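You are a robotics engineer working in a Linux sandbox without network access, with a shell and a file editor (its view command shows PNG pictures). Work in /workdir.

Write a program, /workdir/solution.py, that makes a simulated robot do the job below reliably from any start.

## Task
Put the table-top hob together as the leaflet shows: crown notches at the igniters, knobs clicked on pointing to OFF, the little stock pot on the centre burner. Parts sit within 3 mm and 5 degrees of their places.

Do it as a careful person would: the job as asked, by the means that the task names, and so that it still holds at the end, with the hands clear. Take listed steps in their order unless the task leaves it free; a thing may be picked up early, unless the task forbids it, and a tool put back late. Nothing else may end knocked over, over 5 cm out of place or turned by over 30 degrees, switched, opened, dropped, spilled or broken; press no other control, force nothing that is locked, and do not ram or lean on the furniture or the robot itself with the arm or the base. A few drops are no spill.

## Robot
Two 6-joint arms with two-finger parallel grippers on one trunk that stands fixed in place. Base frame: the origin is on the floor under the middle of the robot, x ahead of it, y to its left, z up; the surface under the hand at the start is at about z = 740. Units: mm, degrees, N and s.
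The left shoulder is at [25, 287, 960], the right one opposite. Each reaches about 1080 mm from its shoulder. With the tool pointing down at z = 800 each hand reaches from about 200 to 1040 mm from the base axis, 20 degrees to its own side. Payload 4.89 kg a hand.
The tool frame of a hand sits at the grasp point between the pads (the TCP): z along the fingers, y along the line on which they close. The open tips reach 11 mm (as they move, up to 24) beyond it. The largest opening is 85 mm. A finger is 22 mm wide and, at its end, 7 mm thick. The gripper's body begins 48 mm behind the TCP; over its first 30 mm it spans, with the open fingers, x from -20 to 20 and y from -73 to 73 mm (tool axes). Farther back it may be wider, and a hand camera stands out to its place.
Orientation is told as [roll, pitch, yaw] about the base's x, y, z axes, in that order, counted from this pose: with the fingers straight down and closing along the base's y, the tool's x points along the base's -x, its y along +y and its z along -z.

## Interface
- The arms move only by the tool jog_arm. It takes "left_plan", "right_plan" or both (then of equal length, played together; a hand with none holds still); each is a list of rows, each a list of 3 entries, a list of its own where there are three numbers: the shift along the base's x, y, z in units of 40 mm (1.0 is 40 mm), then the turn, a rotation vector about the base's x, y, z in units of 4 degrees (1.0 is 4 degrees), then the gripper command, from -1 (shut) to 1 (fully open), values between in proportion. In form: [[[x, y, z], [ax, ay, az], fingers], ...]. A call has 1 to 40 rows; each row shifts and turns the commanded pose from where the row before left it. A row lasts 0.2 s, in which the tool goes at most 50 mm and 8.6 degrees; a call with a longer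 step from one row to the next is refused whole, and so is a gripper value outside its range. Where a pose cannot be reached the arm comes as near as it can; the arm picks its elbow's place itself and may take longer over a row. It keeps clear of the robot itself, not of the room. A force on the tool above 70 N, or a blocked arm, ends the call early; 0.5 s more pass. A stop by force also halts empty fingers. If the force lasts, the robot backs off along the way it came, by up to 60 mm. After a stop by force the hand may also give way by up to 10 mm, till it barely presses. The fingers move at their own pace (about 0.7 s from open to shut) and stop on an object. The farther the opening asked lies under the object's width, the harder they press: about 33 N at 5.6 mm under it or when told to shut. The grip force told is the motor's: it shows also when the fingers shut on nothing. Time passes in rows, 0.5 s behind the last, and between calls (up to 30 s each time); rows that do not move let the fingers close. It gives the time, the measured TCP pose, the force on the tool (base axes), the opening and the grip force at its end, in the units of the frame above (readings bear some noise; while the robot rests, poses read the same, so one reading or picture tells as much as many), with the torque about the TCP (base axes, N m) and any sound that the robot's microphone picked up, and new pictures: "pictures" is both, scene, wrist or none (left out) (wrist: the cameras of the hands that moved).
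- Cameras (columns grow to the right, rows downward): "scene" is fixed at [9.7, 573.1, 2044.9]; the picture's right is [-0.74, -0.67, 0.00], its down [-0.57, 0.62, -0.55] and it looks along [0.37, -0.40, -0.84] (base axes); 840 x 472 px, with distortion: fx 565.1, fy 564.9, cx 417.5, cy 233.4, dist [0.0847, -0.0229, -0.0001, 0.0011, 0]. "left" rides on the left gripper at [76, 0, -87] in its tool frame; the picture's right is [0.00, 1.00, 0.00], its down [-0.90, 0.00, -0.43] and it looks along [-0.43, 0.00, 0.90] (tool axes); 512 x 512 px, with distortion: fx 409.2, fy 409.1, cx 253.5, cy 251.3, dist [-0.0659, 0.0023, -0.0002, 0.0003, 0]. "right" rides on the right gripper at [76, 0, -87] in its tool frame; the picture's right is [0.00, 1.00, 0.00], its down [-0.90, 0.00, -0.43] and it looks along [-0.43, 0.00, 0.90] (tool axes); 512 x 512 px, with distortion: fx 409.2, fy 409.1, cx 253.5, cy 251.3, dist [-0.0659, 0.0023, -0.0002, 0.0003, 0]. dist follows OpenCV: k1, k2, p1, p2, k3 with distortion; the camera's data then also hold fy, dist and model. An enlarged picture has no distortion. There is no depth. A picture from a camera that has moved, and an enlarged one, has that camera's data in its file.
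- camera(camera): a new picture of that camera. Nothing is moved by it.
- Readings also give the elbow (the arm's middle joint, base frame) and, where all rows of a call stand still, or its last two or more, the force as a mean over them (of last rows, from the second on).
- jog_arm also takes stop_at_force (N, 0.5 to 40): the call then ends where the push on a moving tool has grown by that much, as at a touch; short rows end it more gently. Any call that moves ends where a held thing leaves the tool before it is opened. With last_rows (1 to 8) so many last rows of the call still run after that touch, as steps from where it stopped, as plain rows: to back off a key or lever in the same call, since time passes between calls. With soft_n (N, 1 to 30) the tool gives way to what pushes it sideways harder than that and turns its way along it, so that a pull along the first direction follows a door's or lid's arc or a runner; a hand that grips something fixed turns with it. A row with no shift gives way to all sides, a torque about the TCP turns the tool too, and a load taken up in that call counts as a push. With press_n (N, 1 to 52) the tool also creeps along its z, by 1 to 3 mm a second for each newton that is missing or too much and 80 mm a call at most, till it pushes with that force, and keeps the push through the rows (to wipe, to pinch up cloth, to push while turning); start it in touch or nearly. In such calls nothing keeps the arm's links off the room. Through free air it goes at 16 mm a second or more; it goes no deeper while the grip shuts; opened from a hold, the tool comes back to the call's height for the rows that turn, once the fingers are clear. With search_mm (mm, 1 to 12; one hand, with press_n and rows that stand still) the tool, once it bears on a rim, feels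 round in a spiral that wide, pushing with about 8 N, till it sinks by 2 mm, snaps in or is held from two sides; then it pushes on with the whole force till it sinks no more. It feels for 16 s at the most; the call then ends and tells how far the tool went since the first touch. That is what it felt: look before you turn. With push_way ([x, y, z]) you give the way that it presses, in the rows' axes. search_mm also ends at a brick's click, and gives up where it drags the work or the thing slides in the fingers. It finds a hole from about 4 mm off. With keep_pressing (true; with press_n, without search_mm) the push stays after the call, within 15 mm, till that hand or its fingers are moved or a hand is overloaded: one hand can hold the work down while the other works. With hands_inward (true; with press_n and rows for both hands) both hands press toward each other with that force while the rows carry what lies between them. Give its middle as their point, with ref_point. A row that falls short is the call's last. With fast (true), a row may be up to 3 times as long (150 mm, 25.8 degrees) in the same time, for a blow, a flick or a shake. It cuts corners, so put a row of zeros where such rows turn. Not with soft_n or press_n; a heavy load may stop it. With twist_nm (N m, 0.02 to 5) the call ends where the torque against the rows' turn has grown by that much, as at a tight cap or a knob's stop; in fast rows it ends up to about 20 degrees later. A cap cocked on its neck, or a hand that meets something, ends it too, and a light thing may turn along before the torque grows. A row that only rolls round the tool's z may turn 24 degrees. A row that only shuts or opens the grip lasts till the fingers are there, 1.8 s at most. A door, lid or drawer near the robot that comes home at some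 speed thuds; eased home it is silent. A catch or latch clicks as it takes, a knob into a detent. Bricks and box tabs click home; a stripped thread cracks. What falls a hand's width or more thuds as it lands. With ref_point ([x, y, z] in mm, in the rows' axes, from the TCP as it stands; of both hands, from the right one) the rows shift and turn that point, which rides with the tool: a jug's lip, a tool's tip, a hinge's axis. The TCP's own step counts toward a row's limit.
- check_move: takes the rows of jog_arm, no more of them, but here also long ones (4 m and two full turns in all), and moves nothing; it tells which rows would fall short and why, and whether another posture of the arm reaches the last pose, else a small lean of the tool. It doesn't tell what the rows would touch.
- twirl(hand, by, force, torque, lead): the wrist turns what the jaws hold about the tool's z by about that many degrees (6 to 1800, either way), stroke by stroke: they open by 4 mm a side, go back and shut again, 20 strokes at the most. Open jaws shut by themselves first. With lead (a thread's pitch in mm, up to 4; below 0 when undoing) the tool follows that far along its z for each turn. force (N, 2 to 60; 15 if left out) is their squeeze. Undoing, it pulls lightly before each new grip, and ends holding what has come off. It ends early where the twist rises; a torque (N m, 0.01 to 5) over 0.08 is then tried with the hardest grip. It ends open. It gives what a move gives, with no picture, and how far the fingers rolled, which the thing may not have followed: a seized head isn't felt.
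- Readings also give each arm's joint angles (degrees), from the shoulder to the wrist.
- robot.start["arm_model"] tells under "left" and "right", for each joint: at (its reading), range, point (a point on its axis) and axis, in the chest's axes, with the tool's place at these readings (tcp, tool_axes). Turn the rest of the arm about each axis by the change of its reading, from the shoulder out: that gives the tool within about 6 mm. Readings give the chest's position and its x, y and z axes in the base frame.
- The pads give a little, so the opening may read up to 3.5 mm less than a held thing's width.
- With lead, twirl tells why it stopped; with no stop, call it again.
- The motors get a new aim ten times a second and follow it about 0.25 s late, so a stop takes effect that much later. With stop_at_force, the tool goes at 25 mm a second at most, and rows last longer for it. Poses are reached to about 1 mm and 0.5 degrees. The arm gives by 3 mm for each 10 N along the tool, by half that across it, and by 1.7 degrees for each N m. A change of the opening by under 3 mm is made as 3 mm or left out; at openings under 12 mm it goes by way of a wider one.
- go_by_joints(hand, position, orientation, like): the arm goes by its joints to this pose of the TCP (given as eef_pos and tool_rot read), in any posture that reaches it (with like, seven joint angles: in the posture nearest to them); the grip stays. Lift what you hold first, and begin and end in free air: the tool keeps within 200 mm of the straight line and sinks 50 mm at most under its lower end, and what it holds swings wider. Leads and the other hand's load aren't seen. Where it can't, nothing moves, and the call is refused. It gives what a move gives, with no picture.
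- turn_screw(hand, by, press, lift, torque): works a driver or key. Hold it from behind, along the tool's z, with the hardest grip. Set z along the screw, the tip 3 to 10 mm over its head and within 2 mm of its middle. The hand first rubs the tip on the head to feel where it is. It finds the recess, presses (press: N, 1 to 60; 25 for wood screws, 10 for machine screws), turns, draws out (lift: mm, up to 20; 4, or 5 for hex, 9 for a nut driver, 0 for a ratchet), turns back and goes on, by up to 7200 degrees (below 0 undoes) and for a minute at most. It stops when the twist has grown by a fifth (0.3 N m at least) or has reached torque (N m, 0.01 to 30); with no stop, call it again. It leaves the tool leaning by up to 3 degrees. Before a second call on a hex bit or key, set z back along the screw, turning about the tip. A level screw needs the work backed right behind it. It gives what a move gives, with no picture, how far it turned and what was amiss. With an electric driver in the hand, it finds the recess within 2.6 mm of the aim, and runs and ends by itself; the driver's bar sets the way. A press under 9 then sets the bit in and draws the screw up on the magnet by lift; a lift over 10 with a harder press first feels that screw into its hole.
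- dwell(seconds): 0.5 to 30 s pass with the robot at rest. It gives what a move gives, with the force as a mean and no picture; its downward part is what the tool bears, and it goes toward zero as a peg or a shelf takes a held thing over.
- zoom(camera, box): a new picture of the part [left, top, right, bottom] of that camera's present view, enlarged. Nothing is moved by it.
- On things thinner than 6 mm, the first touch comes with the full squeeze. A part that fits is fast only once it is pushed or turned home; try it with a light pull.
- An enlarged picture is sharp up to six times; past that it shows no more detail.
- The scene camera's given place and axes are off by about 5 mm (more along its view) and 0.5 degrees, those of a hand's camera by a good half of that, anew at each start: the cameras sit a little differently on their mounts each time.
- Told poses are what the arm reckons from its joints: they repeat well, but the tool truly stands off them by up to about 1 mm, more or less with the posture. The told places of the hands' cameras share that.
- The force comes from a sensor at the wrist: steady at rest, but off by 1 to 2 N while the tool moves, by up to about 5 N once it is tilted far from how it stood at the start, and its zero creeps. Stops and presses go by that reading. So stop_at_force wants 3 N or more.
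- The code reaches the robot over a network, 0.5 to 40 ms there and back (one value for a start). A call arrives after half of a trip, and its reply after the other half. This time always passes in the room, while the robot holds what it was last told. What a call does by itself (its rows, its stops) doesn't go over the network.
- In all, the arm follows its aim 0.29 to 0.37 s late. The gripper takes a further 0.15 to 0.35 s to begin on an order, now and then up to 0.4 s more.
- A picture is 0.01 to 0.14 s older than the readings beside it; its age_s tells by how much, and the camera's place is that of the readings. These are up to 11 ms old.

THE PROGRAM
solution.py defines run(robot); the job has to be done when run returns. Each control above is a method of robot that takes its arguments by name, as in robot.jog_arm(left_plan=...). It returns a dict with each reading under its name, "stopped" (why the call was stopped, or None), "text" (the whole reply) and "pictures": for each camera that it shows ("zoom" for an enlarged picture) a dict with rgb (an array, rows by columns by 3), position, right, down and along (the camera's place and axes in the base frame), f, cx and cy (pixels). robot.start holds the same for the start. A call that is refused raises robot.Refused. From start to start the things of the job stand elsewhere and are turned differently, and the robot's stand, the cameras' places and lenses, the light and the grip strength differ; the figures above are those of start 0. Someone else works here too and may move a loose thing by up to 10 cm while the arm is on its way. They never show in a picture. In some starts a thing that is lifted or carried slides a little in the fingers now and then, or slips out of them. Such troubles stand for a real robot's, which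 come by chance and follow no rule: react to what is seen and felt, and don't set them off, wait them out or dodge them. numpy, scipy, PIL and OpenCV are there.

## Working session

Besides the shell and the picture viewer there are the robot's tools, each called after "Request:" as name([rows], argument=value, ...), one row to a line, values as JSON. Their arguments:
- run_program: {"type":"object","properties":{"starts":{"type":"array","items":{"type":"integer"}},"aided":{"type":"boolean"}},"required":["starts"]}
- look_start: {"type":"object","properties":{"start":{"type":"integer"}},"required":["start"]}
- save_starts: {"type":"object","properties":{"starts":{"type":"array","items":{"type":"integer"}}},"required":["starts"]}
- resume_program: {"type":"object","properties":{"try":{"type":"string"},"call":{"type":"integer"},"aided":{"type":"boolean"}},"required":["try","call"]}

Start 0 reads:
t: 0.0
left_eef_pos: [539.1, 154.1, 1039.6]
left_tool_rot: [0.0, 0.0, 0.0]
left_contact_force: [0.0, 0.0, 0.0]
left_moment: [0.0, 0.0, 0.0]
left_grip_width: 85.2
left_grip_force: 0.1
left_joint angles: [14.9, 7.1, 0.0, 97.7, 104.8, 90.0, 14.9]
left_elbow: [108.9, 400.1, 1382.0]
right_eef_pos: [526.4, -346.8, 1116.8]
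right_tool_rot: [0.1, -0.1, 0.1]
right_contact_force: [0.0, 0.0, 0.0]
right_moment: [0.0, 0.0, 0.0]
right_grip_width: 85.2
right_grip_force: 0.0
right_joint angles: [-7.7, -5.3, 0.0, 98.8, 93.6, 89.9, -7.7]
right_elbow: [22.8, -408.0, 1383.0]
chest position: [0.2, -0.2, 960.1]
chest axes: [[1.0, 0.0004, 0.0], [-0.0004, 1.0, 0.0], [0.0, 0.0, 1.0]]
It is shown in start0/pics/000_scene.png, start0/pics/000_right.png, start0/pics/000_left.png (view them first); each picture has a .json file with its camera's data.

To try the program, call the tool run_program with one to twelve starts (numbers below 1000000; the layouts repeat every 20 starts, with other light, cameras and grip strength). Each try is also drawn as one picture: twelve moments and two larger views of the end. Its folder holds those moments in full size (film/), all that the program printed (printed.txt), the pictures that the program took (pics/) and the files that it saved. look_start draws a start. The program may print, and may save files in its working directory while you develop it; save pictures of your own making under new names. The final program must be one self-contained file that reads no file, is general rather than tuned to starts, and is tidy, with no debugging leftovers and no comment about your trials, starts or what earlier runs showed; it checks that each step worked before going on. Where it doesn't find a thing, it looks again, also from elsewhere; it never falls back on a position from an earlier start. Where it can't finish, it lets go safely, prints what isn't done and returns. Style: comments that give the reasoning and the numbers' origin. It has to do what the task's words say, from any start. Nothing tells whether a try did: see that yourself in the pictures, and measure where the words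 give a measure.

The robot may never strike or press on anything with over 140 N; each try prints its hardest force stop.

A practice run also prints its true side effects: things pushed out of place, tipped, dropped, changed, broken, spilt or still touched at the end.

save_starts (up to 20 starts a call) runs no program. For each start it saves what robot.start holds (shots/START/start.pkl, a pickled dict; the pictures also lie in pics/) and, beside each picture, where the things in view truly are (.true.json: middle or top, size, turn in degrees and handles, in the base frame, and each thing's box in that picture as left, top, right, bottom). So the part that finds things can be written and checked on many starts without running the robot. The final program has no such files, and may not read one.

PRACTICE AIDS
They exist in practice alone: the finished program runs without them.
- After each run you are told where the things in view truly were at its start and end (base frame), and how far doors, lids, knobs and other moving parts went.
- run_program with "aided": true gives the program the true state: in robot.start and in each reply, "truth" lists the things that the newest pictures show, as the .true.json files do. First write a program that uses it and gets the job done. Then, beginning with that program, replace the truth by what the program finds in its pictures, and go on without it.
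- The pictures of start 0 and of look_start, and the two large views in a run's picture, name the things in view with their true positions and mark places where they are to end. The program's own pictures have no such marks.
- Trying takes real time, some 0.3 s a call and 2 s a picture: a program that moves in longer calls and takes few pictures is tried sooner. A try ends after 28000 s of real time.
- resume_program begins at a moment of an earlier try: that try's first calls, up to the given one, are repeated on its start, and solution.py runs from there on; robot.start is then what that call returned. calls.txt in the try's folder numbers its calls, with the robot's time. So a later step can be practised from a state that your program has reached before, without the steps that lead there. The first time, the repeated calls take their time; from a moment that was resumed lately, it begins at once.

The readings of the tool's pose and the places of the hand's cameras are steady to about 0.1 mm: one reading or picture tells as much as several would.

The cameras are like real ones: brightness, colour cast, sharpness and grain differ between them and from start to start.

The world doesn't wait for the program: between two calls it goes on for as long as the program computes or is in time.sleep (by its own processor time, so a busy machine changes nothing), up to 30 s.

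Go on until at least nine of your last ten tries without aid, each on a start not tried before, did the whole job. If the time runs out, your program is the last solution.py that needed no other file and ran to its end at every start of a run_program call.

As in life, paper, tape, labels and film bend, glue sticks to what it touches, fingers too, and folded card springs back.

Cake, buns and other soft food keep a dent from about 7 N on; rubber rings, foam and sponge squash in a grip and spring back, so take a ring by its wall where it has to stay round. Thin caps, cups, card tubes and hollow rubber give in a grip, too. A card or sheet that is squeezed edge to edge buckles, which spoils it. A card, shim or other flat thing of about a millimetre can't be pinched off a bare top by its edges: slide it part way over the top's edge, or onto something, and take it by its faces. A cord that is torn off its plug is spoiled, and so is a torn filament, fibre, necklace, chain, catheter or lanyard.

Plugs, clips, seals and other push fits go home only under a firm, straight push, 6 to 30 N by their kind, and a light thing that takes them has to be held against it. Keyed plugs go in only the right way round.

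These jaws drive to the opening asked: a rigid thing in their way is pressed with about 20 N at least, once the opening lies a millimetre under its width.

```bash
cd /workdir; ls -laR . | head -50; cat start0/pics/*.json; nproc; free -g; python3 -c "import cv2, scipy, numpy; print(cv2.__version__, scipy.__version__, numpy.__version__)"
```

```text
.:
total 16
drwxr-xr-x  4 agent agent 4096 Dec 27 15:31 .
drwxr-xr-x 22 root  root  4096 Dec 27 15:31 ..
drwxr-xr-x  2 agent agent 4096 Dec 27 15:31 pics
drwxr-xr-x  3 agent agent 4096 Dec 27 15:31 start0

./pics:
total 8
drwxr-xr-x 2 agent agent 4096 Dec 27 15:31 .
drwxr-xr-x 4 agent agent 4096 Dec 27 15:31 ..

./start0:
total 12
drwxr-xr-x 3 agent agent 4096 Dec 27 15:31 .
drwxr-xr-x 4 agent agent 4096 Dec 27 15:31 ..
drwxr-xr-x 2 agent agent 4096 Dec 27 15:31 pics

./start0/pics:
total 1332
drwxr-xr-x 2 agent agent   4096 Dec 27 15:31 .
drwxr-xr-x 3 agent agent   4096 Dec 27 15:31 ..
-rw-r--r-- 1 agent agent    272 Jan  1  1970 000_left.json
-rw-r--r-- 1 agent agent 315301 Jan  1  1970 000_left.png
-rw-r--r-- 1 agent agent    273 Jan  1  1970 000_right.json
-rw-r--r-- 1 agent agent 383104 Jan  1  1970 000_right.png
-rw-r--r-- 1 agent agent    274 Jan  1  1970 000_scene.json
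-rw-r--r-- 1 agent agent 640692 Jan  1  1970 000_scene.png
{"position": [462.0, 154.2, 1126.7], "right": [-0.0003, 1.0, 0.0001], "down": [0.9026, 0.0002, 0.4306], "along": [0.4306, 0.0002, -0.9026], "f": 409.2, "cx": 253.5, "cy": 251.3, "fy": 409.1, "dist": [-0.0659, 0.0023, -0.0002, 0.0003, 0], "model": "radial", "age_s": 0.039}{"position": [449.5, -347.0, 1204.4], "right": [-0.0009, 1.0, 0.0009], "down": [0.9021, 0.0005, 0.4317], "along": [0.4317, 0.0012, -0.9021], "f": 409.2, "cx": 253.5, "cy": 251.3, "fy": 409.1, "dist": [-0.0659, 0.0023, -0.0002, 0.0003, 0], "model": "radial", "age_s": 0.041}{"position": [9.7, 573.1, 2044.9], "right": [-0.7386, -0.6741, 0.0], "down": [-0.5651, 0.6192, -0.5452], "along": [0.3675, -0.4027, -0.8383], "f": 565.1, "cx": 417.5, "cy": 233.4, "fy": 564.9, "dist": [0.0847, -0.0229, -0.0001, 0.0011, 0], "model": "radial", "age_s": 0.029}2
               total        used        free      shared  buff/cache   available
Mem:               3           0           3           0           0           3
Swap:              0           0           0
4.12.0 1.16.1 2.3.5
```

View /workdir/start0/pics/000_scene.png

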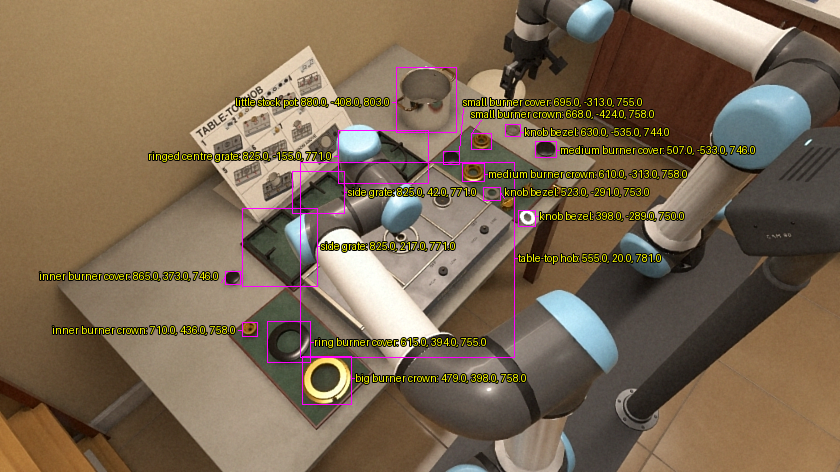

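View /workdir/start0/pics/000_right.png

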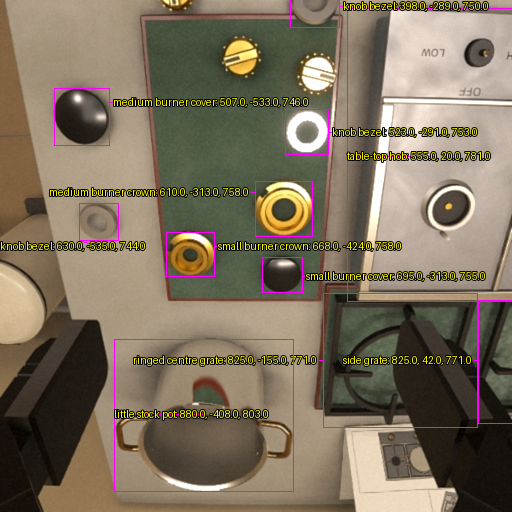

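View /workdir/start0/pics/000_left.png

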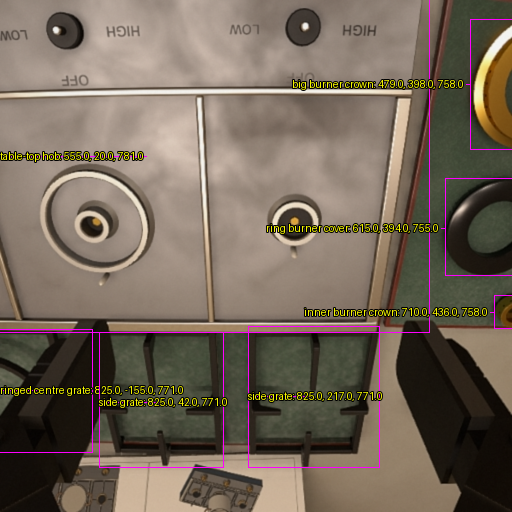

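Request:
save_starts(starts=[0,1,2,3,4,5,6,7,8,9,10,11,12,13,14,15,16,17,18,19])

```text
shots/0: start.pkl, pics/000_scene.true.json, pics/000_right.true.json, pics/000_left.true.json
shots/1: start.pkl, pics/000_scene.true.json, pics/000_right.true.json, pics/000_left.true.json
shots/2: start.pkl, pics/000_scene.true.json, pics/000_right.true.json, pics/000_left.true.json
shots/3: start.pkl, pics/000_scene.true.json, pics/000_right.true.json, pics/000_left.true.json
shots/4: start.pkl, pics/000_scene.true.json, pics/000_right.true.json, pics/000_left.true.json
shots/5: start.pkl, pics/000_scene.true.json, pics/000_right.true.json, pics/000_left.true.json
shots/6: start.pkl, pics/000_scene.true.json, pics/000_right.true.json, pics/000_left.true.json
shots/7: start.pkl, pics/000_scene.true.json, pics/000_right.true.json, pics/000_left.true.json
shots/8: start.pkl, pics/000_scene.true.json, pics/000_right.true.json, pics/000_left.true.json
shots/9: start.pkl, pics/000_scene.true.json, pics/000_right.true.json, pics/000_left.true.json
shots/10: start.pkl, pics/000_scene.true.json, pics/000_right.true.json, pics/000_left.true.json
shots/11: start.pkl, pics/000_scene.true.json, pics/000_right.true.json, pics/000_left.true.json
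shots/12: start.pkl, pics/000_scene.true.json, pics/000_right.true.json, pics/000_left.true.json
shots/13: start.pkl, pics/000_scene.true.json, pics/000_right.true.json, pics/000_left.true.json
shots/14: start.pkl, pics/000_scene.true.json, pics/000_right.true.json, pics/000_left.true.json
shots/15: start.pkl, pics/000_scene.true.json, pics/000_right.true.json, pics/000_left.true.json
shots/16: start.pkl, pics/000_scene.true.json, pics/000_right.true.json, pics/000_left.true.json
shots/17: start.pkl, pics/000_scene.true.json, pics/000_right.true.json, pics/000_left.true.json
shots/18: start.pkl, pics/000_scene.true.json, pics/000_right.true.json, pics/000_left.true.json
shots/19: start.pkl, pics/000_scene.true.json, pics/000_right.true.json, pics/000_left.true.json
```

```bash
cd /workdir; ls shots/0/pics; cat shots/0/pics/000_scene.true.json; echo; cat shots/0/pics/000_right.true.json; python3 -c "
import pickle
d=pickle.load(open('shots/0/start.pkl','rb'))
for k,v in d.items():
    if k=='pictures':
        for c,p in v.items(): print(c,{a:(b if a!='rgb' else b.shape) for a,b in p.items()})
    else: print(k,v)
"
```

```text
000_left.json
000_left.png
000_left.true.json
000_right.json
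000_right.png
000_right.true.json
000_scene.json
000_scene.png
000_scene.true.json
{"time_s": 0.0, "things": [{"name": "table-top hob", "centre": [555.0, 20.0, 781.0], "size": [500.0, 290.0, 82.0], "yaw": -90.0, "tilt": 0, "foot_top_z": [740.0, 822.0], "box": [300, 162, 514, 357]}, {"name": "small burner crown", "centre": [668.0, -424.0, 758.0], "size": [56.0, 56.0, 19.0], "yaw": 157.0, "tilt": 0, "foot_top_z": [749.0, 768.0], "box": [471, 133, 491, 149]}, {"name": "small burner cover", "centre": [695.0, -313.0, 755.0], "size": [48.0, 48.0, 12.0], "yaw": -90.0, "tilt": 0, "foot_top_z": [749.0, 761.0], "box": [443, 151, 459, 164]}, {"name": "medium burner crown", "centre": [610.0, -313.0, 758.0], "size": [63.0, 63.0, 19.0], "yaw": 140.0, "tilt": 0, "foot_top_z": [749.0, 768.0], "box": [462, 163, 484, 181]}, {"name": "medium burner cover", "centre": [507.0, -533.0, 746.0], "size": [58.0, 58.0, 12.0], "yaw": -50.0, "tilt": 0, "foot_top_z": [740.0, 752.0], "box": [535, 141, 556, 157]}, {"name": "big burner crown", "centre": [479.0, 398.0, 758.0], "size": [111.0, 111.0, 19.0], "yaw": 68.0, "tilt": 0, "foot_top_z": [749.0, 768.0], "box": [302, 356, 351, 404]}, {"name": "ring burner cover", "centre": [615.0, 394.0, 755.0], "size": [100.0, 100.0, 12.0], "yaw": -92.0, "tilt": 0, "foot_top_z": [749.0, 760.0], "box": [267, 321, 310, 362]}, {"name": "inner burner crown", "centre": [710.0, 436.0, 758.0], "size": [33.0, 33.0, 19.0], "yaw": -92.0, "tilt": 0, "foot_top_z": [749.0, 768.0], "box": [242, 322, 257, 336]}, {"name": "inner burner cover", "centre": [865.0, 373.0, 746.0], "size": [38.0, 38.0, 12.0], "yaw": -109.0, "tilt": 0, "foot_top_z": [740.0, 752.0], "box": [225, 271, 240, 284]}, {"name": "side grate", "centre": [825.0, 217.0, 771.0], "size": [140.0, 198.0, 45.0], "yaw": -90.0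, "tilt": 0, "foot_top_z": [749.0, 794.0], "box": [242, 208, 317, 286]}, {"name": "ringed centre grate", "centre": [825.0, -155.0, 771.0], "size": [178.0, 198.0, 45.0], "yaw": -90.0, "tilt": 0, "foot_top_z": [749.0, 794.0], "box": [338, 130, 428, 183]}, {"name": "side grate", "centre": [825.0, 42.0, 771.0], "size": [140.0, 198.0, 45.0], "yaw": -90.0, "tilt": 0, "foot_top_z": [749.0, 794.0], "box": [292, 171, 344, 213]}, {"name": "knob bezel", "centre": [523.0, -291.0, 753.0], "size": [44.0, 44.0, 8.0], "yaw": -90.0, "tilt": 0, "foot_top_z": [749.0, 757.0], "box": [483, 187, 500, 200]}, {"name": "knob bezel", "centre": [630.0, -535.0, 744.0], "size": [44.0, 44.0, 8.0], "yaw": 173.0, "tilt": 0, "foot_top_z": [740.0, 748.0], "box": [505, 124, 520, 136]}, {"name": "knob bezel", "centre": [398.0, -289.0, 750.0], "size": [44.0, 44.0, 8.0], "yaw": -7.0, "tilt": 15, "foot_top_z": [740.0, 760.0], "box": [518, 210, 535, 226]}, {"name": "little stock pot", "centre": [880.0, -408.0, 803.0], "size": [222.0, 158.0, 127.0], "yaw": -93.0, "tilt": 0, "foot_top_z": [740.0, 867.0], "handles": [[885.0, -303.0, 851.0], [874.0, -513.0, 851.0]], "box": [396, 67, 456, 132]}]}
{"time_s": 0.0, "things": [{"name": "table-top hob", "centre": [555.0, 20.0, 781.0], "size": [500.0, 290.0, 82.0], "yaw": -90.0, "tilt": 0, "foot_top_z": [740.0, 822.0], "box": [347, 8, 525, 301]}, {"name": "small burner crown", "centre": [668.0, -424.0, 758.0], "size": [56.0, 56.0, 19.0], "yaw": 157.0, "tilt": 0, "foot_top_z": [749.0, 768.0], "box": [166, 232, 214, 276]}, {"name": "small burner cover", "centre": [695.0, -313.0, 755.0], "size": [48.0, 48.0, 12.0], "yaw": -90.0, "tilt": 0, "foot_top_z": [749.0, 761.0], "box": [262, 257, 302, 292]}, {"name": "medium burner crown", "centre": [610.0, -313.0, 758.0], "size": [63.0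, 63.0, 19.0], "yaw": 140.0, "tilt": 0, "foot_top_z": [749.0, 768.0], "box": [255, 181, 312, 236]}, {"name": "medium burner cover", "centre": [507.0, -533.0, 746.0], "size": [58.0, 58.0, 12.0], "yaw": -50.0, "tilt": 0, "foot_top_z": [740.0, 752.0], "box": [54, 88, 109, 145]}, {"name": "big burner crown", "centre": [479.0, 398.0, 758.0], "size": [111.0, 111.0, 19.0], "yaw": 68.0, "tilt": 0, "foot_top_z": [749.0, 768.0]}, {"name": "ring burner cover", "centre": [615.0, 394.0, 755.0], "size": [100.0, 100.0, 12.0], "yaw": -92.0, "tilt": 0, "foot_top_z": [749.0, 760.0]}, {"name": "inner burner crown", "centre": [710.0, 436.0, 758.0], "size": [33.0, 33.0, 19.0], "yaw": -92.0, "tilt": 0, "foot_top_z": [749.0, 768.0]}, {"name": "inner burner cover", "centre": [865.0, 373.0, 746.0], "size": [38.0, 38.0, 12.0], "yaw": -109.0, "tilt": 0, "foot_top_z": [740.0, 752.0]}, {"name": "side grate", "centre": [825.0, 217.0, 771.0], "size": [140.0, 198.0, 45.0], "yaw": -90.0, "tilt": 0, "foot_top_z": [749.0, 794.0]}, {"name": "ringed centre grate", "centre": [825.0, -155.0, 771.0], "size": [178.0, 198.0, 45.0], "yaw": -90.0, "tilt": 0, "foot_top_z": [749.0, 794.0], "box": [323, 293, 477, 427]}, {"name": "side grate", "centre": [825.0, 42.0, 771.0], "size": [140.0, 198.0, 45.0], "yaw": -90.0, "tilt": 0, "foot_top_z": [749.0, 794.0], "box": [478, 300, 525, 423]}, {"name": "knob bezel", "centre": [523.0, -291.0, 753.0], "size": [44.0, 44.0, 8.0], "yaw": -90.0, "tilt": 0, "foot_top_z": [749.0, 757.0], "box": [285, 109, 328, 154]}, {"name": "knob bezel", "centre": [630.0, -535.0, 744.0], "size": [44.0, 44.0, 8.0], "yaw": 173.0, "tilt": 0, "foot_top_z": [740.0, 748.0], "box": [79, 203, 118, 240]}, {"name": "knob bezel", "centre": [398.0, -289.0, 750.0], "size": [44.0, 44.0, 8.0], "yaw": -7.0, "tilt":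 15, "foot_top_z": [740.0, 760.0], "box": [290, -20, 339, 27]}, {"name": "little stock pot", "centre": [880.0, -408.0, 803.0], "size": [222.0, 158.0, 127.0], "yaw": -93.0, "tilt": 0, "foot_top_z": [740.0, 867.0], "handles": [[885.0, -303.0, 851.0], [874.0, -513.0, 851.0]], "box": [114, 339, 293, 491]}]}stopped None
text t: 0.0
left_eef_pos: [539.1, 154.1, 1039.6]
left_tool_rot: [0.0, 0.0, 0.0]
left_contact_force: [0.0, 0.0, 0.0]
left_moment: [0.0, 0.0, 0.0]
left_grip_width: 85.2
left_grip_force: 0.1
left_joint angles: [14.9, 7.1, 0.0, 97.7, 104.8, 90.0, 14.9]
left_elbow: [108.9, 400.1, 1382.0]
right_eef_pos: [526.4, -346.8, 1116.8]
right_tool_rot: [0.1, -0.1, 0.1]
right_contact_force: [0.0, 0.0, 0.0]
right_moment: [0.0, 0.0, 0.0]
right_grip_width: 85.2
right_grip_force: 0.0
right_joint angles: [-7.7, -5.3, 0.0, 98.8, 93.6, 89.9, -7.7]
right_elbow: [22.8, -408.0, 1383.0]
chest position: [0.2, -0.2, 960.1]
chest axes: [[1.0, 0.0004, 0.0], [-0.0004, 1.0, 0.0], [0.0, 0.0, 1.0]]
t 0.0
left_eef_pos [539.1, 154.1, 1039.6]
left_tool_rot [0.0, 0.0, 0.0]
left_contact_force [0.0, 0.0, 0.0]
left_moment [0.0, 0.0, 0.0]
left_grip_width 85.2
left_grip_force 0.1
left_joint angles [14.9, 7.1, 0.0, 97.7, 104.8, 90.0, 14.9]
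left_elbow [108.9, 400.1, 1382.0]
right_eef_pos [526.4, -346.8, 1116.8]
right_tool_rot [0.1, -0.1, 0.1]
right_contact_force [0.0, 0.0, 0.0]
right_moment [0.0, 0.0, 0.0]
right_grip_width 85.2
right_grip_force 0.0
right_joint angles [-7.7, -5.3, 0.0, 98.8, 93.6, 89.9, -7.7]
right_elbow [22.8, -408.0, 1383.0]
chest position [0.2, -0.2, 960.1]
chest axes [[1.0, 0.0004, 0.0], [-0.0004, 1.0, 0.0], [0.0, 0.0, 1.0]]
scene {'position': array([   9.7,  573.1, 2044.9]), 'right': array([-0.7386, -0.6741,  0.    ]), 'down': array([-0.5651,  0.6192, -0.5452]), 'along': array([ 0.3675, -0.4027, -0.8383]), 'f': 565.1, 'cx': 417.5, 'cy': 233.4, 'fy': 564.9, 'dist': array([ 0.0847, -0.0229, -0.0001,  0.0011,  0.    ]), 'model': 'radial', 'age_s': 0.029, 'rgb': (472, 840, 3)}
right {'position': array([ 449.5, -347. , 1204.4]), 'right': array([-9.e-04,  1.e+00,  9.e-04]), 'down': array([9.021e-01, 5.000e-04, 4.317e-01]), 'along': array([ 0.4317,  0.0012, -0.9021]), 'f': 409.2, 'cx': 253.5, 'cy': 251.3, 'fy': 409.1, 'dist': array([-0.0659,  0.0023, -0.0002,  0.0003,  0.    ]), 'model': 'radial', 'age_s': 0.041, 'rgb': (512, 512, 3)}
left {'position': array([ 462. ,  154.2, 1126.7]), 'right': array([-3.e-04,  1.e+00,  1.e-04]), 'down': array([9.026e-01, 2.000e-04, 4.306e-01]), 'along': array([ 4.306e-01,  2.000e-04, -9.026e-01]), 'f': 409.2, 'cx': 253.5, 'cy': 251.3, 'fy': 409.1, 'dist': array([-0.0659,  0.0023, -0.0002,  0.0003,  0.    ]), 'model': 'radial', 'age_s': 0.039, 'rgb': (512, 512, 3)}
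arm_model {'left': {'at': [14.89, 7.06, 0.0, 97.72, 104.76, 89.99, 14.91], 'range': [[-170.0, 170.0], [-95.0, 112.0], [0.0, 0.0], [2.0, 164.0], [-66.0, 273.0], [-170.0, 170.0], [-175.0, 175.0]], 'point': [[60.0, 420.0, 0.0], [24.5, 286.6, 0.0], [24.5, 286.6, 0.0], [108.7, 399.8, 421.8], [475.0, 302.4, 321.8], [442.4, 179.7, 321.8], [539.0, 154.0, 221.7]], 'axis': [[0.0, 0.0, -1.0], [0.257, 0.9664, 0.0], [0.0, 0.0, 0.0], [0.257, 0.9664, 0.0], [-0.257, -0.9664, 0.0], [0.9664, -0.257, -0.0003], [0.0003, 0.0, 1.0]], 'slides': [False, False, False, False, False, False, False], 'tcp': [539.0, 154.0, 79.7], 'tool_axes': [[-1.0, -0.0004, 0.0003], [-0.0004, 1.0, 0.0], [-0.0003, 0.0, -1.0]]}, 'right': {'at': [-7.66, -5.25, 0.0, 98.79, 93.58, 89.93, -7.7], 'range': [[-170.0, 170.0], [-95.0, 112.0], [0.0, 0.0], [2.0, 164.0], [-66.0, 273.0], [-170.0, 170.0], [-175.0, 175.0]], 'point': [[60.0, -420.0, 0.0], [78.4, -283.2, 0.0], [78.4, -283.2, 0.0], [22.4, -407.9, 423.2], [410.1, -460.0, 399.0], [427.1, -334.1, 399.0], [526.3, -347.4, 299.1]], 'axis': [[0.0, 0.0, 1.0], [0.1332, 0.9911, 0.0], [0.0, 0.0, 0.0], [0.1332, 0.9911, 0.0], [-0.1332, -0.9911, 0.0], [-0.9911, 0.1332, -0.0008], [0.001, 0.001, -1.0]], 'slides': [False, False, False, False, False, False, False], 'tcp': [526.4, -347.2, 157.1], 'tool_axes': [[-1.0, -0.0007, -0.001], [-0.0007, 1.0, 0.001], [0.001, 0.001, -1.0]]}}
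```

```bash
cd /workdir; python3 -c "
import json,pickle,numpy as np,cv2
for s in range(20):
    t=json.load(open(f'shots/{s}/pics/000_scene.true.json'))
    d=pickle.load(open(f'shots/{s}/start.pkl','rb'))
    print('==',s,d['left_eef_pos'],d['right_eef_pos'],d['pictures']['scene']['position'],d['chest position'])
    for th in t['things']:
        print('  ',th['name'],[int(v) for v in th['centre']],[int(v) for v in th['size']],th['yaw'],th['tilt'] or '',th['foot_top_z'][0])
" > all_truth.txt; head -90 all_truth.txt; grep == all_truth.txt
python3 -c "
import pickle,numpy as np,cv2
for k in range(4):
    ims=[pickle.load(open(f'/workdir/shots/{s}/start.pkl','rb'))['pictures']['scene']['rgb'] for s in range(k*6,min(20,k*6+6))]
    while len(ims)<6: ims.append(ims[0]*0)
    m=np.vstack([np.hstack(ims[i:i+2]) for i in range(0,6,2)])
    cv2.imwrite(f'/workdir/pics/scenes{k}.png',m[...,::-1])
"
```

```text
== 0 [539.1, 154.1, 1039.6] [526.4, -346.8, 1116.8] [   9.7  573.1 2044.9] [0.2, -0.2, 960.1]
   table-top hob [555, 20, 781] [500, 290, 82] -90.0  740.0
   small burner crown [668, -424, 758] [56, 56, 19] 157.0  749.0
   small burner cover [695, -313, 755] [48, 48, 12] -90.0  749.0
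   medium burner crown [610, -313, 758] [63, 63, 19] 140.0  749.0
   medium burner cover [507, -533, 746] [58, 58, 12] -50.0  740.0
   big burner crown [479, 398, 758] [111, 111, 19] 68.0  749.0
   ring burner cover [615, 394, 755] [100, 100, 12] -92.0  749.0
   inner burner crown [710, 436, 758] [33, 33, 19] -92.0  749.0
   inner burner cover [865, 373, 746] [38, 38, 12] -109.0  740.0
   side grate [825, 217, 771] [140, 198, 45] -90.0  749.0
   ringed centre grate [825, -155, 771] [178, 198, 45] -90.0  749.0
   side grate [825, 42, 771] [140, 198, 45] -90.0  749.0
   knob bezel [523, -291, 753] [44, 44, 8] -90.0  749.0
   knob bezel [630, -535, 744] [44, 44, 8] 173.0  740.0
   knob bezel [398, -289, 750] [44, 44, 8] -7.0 15 740.0
   little stock pot [880, -408, 803] [222, 158, 127] -93.0  740.0
== 1 [535.3, 166.0, 1027.8] [581.6, -325.2, 1008.8] [ 204.8  893.5 1456. ] [0.0, -0.1, 960.0]
   table-top hob [555, 70, 781] [500, 290, 82] -90.0  740.0
   small burner crown [612, -409, 758] [56, 56, 19] -173.0  749.0
   small burner cover [695, -263, 755] [48, 48, 12] -90.0  749.0
   medium burner crown [610, -263, 758] [63, 63, 19] 140.0  749.0
   medium burner cover [734, -488, 746] [58, 58, 12] -15.0  740.0
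   big burner crown [445, 447, 758] [111, 111, 19] -176.0  749.0
   ring burner cover [613, 440, 755] [100, 100, 12] -90.0  749.0
   inner burner crown [707, 485, 758] [33, 33, 19] -90.0  749.0
   inner burner cover [785, 589, 746] [38, 38, 12] -94.0  740.0
   side grate [825, 267, 771] [140, 198, 45] -90.0  749.0
   ringed centre grate [825, -105, 771] [178, 198, 45] -90.0  749.0
   side grate [825, 92, 771] [140, 198, 45] -90.0  749.0
   knob bezel [523, -241, 753] [44, 44, 8] -90.0  749.0
   knob bezel [523, -310, 753] [44, 44, 8] -90.0  749.0
   knob bezel [411, -380, 753] [44, 44, 8] 84.0  749.0
   little stock pot [878, -361, 803] [222, 158, 127] -98.0  740.0
== 2 [549.9, 105.7, 1099.1] [513.1, -373.5, 1109.6] [ 477.8  296.3 1887.5] [0.0, 0.0, 959.9]
   table-top hob [605, 20, 781] [500, 290, 82] -90.0  740.0
   small burner crown [645, -413, 758] [56, 56, 19] -103.0  749.0
   small burner cover [745, -313, 755] [48, 48, 12] -90.0  749.0
   medium burner crown [660, -313, 758] [63, 63, 19] 140.0  749.0
   medium burner cover [745, -407, 755] [58, 58, 12] -90.0  749.0
   big burner crown [502, 364, 758] [111, 111, 19] 38.0  749.0
   ring burner cover [663, 390, 755] [100, 100, 12] -90.0  749.0
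   inner burner crown [757, 435, 758] [33, 33, 19] -90.0  749.0
   inner burner cover [757, 350, 755] [38, 38, 12] -90.0  749.0
   side grate [875, 217, 771] [140, 198, 45] -90.0  749.0
   ringed centre grate [875, -155, 771] [178, 198, 45] -90.0  749.0
   side grate [875, 42, 771] [140, 198, 45] -90.0  749.0
   knob bezel [710, -530, 744] [44, 44, 8] -89.0  740.0
   knob bezel [646, -514, 744] [44, 44, 8] 177.0  740.0
   knob bezel [570, -543, 744] [44, 44, 8] 27.0  740.0
   little stock pot [906, -397, 803] [222, 158, 127] -100.0  740.0
== 3 [615.2, 185.5, 1060.2] [635.2, -274.5, 1011.9] [  287.7 -1072.3  2303.6] [0.1, -0.1, 959.9]
   table-top hob [655, 120, 781] [500, 290, 82] -90.0  740.0
   small burner crown [710, -307, 758] [56, 56, 19] -20.0  749.0
   small burner cover [795, -213, 755] [48, 48, 12] -90.0  749.0
   medium burner crown [710, -213, 758] [63, 63, 19] 140.0  749.0
   medium burner cover [786, -420, 746] [58, 58, 12] 177.0  740.0
   big burner crown [528, 492, 758] [111, 111, 19] -104.0  749.0
   ring burner cover [713, 490, 755] [100, 100, 12] -90.0  749.0
   inner burner crown [807, 535, 758] [33, 33, 19] -90.0  749.0
   inner burner cover [909, 528, 746] [38, 38, 12] 133.0  740.0
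   side grate [925, 317, 771] [140, 198, 45] -90.0  749.0
   ringed centre grate [925, -55, 771] [178, 198, 45] -90.0  749.0
   side grate [925, 142, 771] [140, 198, 45] -90.0  749.0
   knob bezel [552, -342, 753] [44, 44, 8] -84.0  749.0
   knob bezel [807, -282, 753] [44, 44, 8] -107.0  749.0
   knob bezel [587, -438, 744] [44, 44, 8] -94.0  740.0
   little stock pot [958, -308, 803] [222, 158, 127] -76.0  740.0
== 4 [501.4, 250.2, 1024.4] [544.4, -132.1, 1059.7] [ 173.8 -786.2 1884.1] [0.1, 0.0, 960.0]
   table-top hob [605, 170, 781] [500, 290, 82] -90.0  740.0
   small burner crown [719, -348, 749] [56, 56, 19] 109.0  740.0
   small burner cover [748, -176, 755] [48, 48, 12] 11.0  749.0
   medium burner crown [660, -163, 758] [63, 63, 19] 140.0  749.0
   medium burner cover [745, -257, 755] [58, 58, 12] -90.0  749.0
   big burner crown [480, 546, 758] [111, 111, 19] -164.0  749.0
   ring burner cover [663, 540, 755] [100, 100, 12] -90.0  749.0
   inner burner crown [757, 585, 758] [33, 33, 19] -90.0  749.0
   inner burner cover [562, 680, 746] [38, 38, 12] -24.0  740.0
   side grate [875, 367, 771] [140, 198, 45] -90.0  749.0
   ringed centre grate [875, -5, 771] [178, 198, 45] -90.0  749.0
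   side grate [875, 192, 771] [140, 198, 45] -90.0  749.0
   knob bezel [573, -141, 753] [44, 44, 8] -90.0  749.0
   knob bezel [654, -261, 753] [44, 44, 8] 76.0  749.0
   knob bezel [631, -341, 744] [44, 44, 8] 157.0  740.0
   little stock pot [915, -240, 803] [222, 158, 127] -89.0  740.0
== 5 [583.0, 150.5, 1069.2] [643.6, -408.5, 1097.4] [ 276.8  759.3 1566.3] [-0.1, 0.2, 959.9]
   table-top hob [555, 70, 781] [500, 290, 82] -90.0  740.0
   small burner crown [610, -357, 758] [56, 56, 19] -20.0  749.0
   small burner cover [657, -458, 746] [48, 48, 12] -2.0  740.0
   medium burner crown [610, -263, 758] [63, 63, 19] 140.0  749.0
== 0 [539.1, 154.1, 1039.6] [526.4, -346.8, 1116.8] [   9.7  573.1 2044.9] [0.2, -0.2, 960.1]
== 1 [535.3, 166.0, 1027.8] [581.6, -325.2, 1008.8] [ 204.8  893.5 1456. ] [0.0, -0.1, 960.0]
== 2 [549.9, 105.7, 1099.1] [513.1, -373.5, 1109.6] [ 477.8  296.3 1887.5] [0.0, 0.0, 959.9]
== 3 [615.2, 185.5, 1060.2] [635.2, -274.5, 1011.9] [  287.7 -1072.3  2303.6] [0.1, -0.1, 959.9]
== 4 [501.4, 250.2, 1024.4] [544.4, -132.1, 1059.7] [ 173.8 -786.2 1884.1] [0.1, 0.0, 960.0]
== 5 [583.0, 150.5, 1069.2] [643.6, -408.5, 1097.4] [ 276.8  759.3 1566.3] [-0.1, 0.2, 959.9]
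== 6 [522.2, 203.4, 1064.0] [567.0, -269.2, 1032.2] [ 544.   929.9 1455.8] [0.0, -0.0, 959.9]
== 7 [546.9, 123.8, 1101.1] [573.3, -340.4, 1032.8] [ -33.6  853.5 2295.3] [0.1, 0.0, 960.0]
== 8 [555.0, 79.9, 1114.7] [552.9, -407.7, 1090.6] [ 123.2 -865.8 1991. ] [0.0, 0.1, 960.0]
== 9 [539.1, 154.1, 1048.0] [521.7, -415.7, 1008.1] [  43.2  611.5 2042.5] [-0.0, -0.0, 960.1]
== 10 [547.6, 120.6, 1071.2] [669.2, -402.6, 1089.4] [ 213.8 1072.7 1690.6] [0.0, 0.1, 960.0]
== 11 [672.0, 370.6, 1097.4] [525.9, -193.0, 1107.1] [ 543.  -775.9 1453.7] [-0.1, -0.1, 960.1]
== 12 [641.4, 298.9, 1037.6] [519.5, -210.5, 1084.2] [ 271.4  837.9 2102.2] [0.1, 0.0, 960.1]
== 13 [558.5, 41.6, 1033.8] [649.0, -440.7, 1045.9] [ 407.9  290.4 1903.3] [0.0, -0.0, 960.0]
== 14 [564.4, 246.1, 1091.9] [540.0, -345.1, 1065.2] [ 268.8 -918.7 1900.9] [-0.2, -0.2, 959.8]
== 15 [534.3, 169.8, 1041.6] [604.0, -340.0, 1018.0] [ 577.8  882.3 1500.3] [0.1, -0.1, 960.1]
== 16 [534.1, 169.8, 1116.3] [661.4, -382.9, 1043.6] [  73.9  640.1 1463.4] [0.2, 0.0, 960.2]
== 17 [620.2, 203.0, 1085.0] [635.5, -286.3, 1104.9] [ 296.5  844.1 1525.6] [0.0, -0.1, 959.8]
== 18 [535.6, 165.6, 1095.8] [618.6, -375.1, 1073.6] [ 241.7  729.8 1505.9] [0.1, -0.1, 959.9]
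== 19 [542.3, 142.1, 1026.4] [582.5, -364.8, 1095.1] [ -73.3  729.1 2325.8] [0.1, -0.1, 959.9]
```

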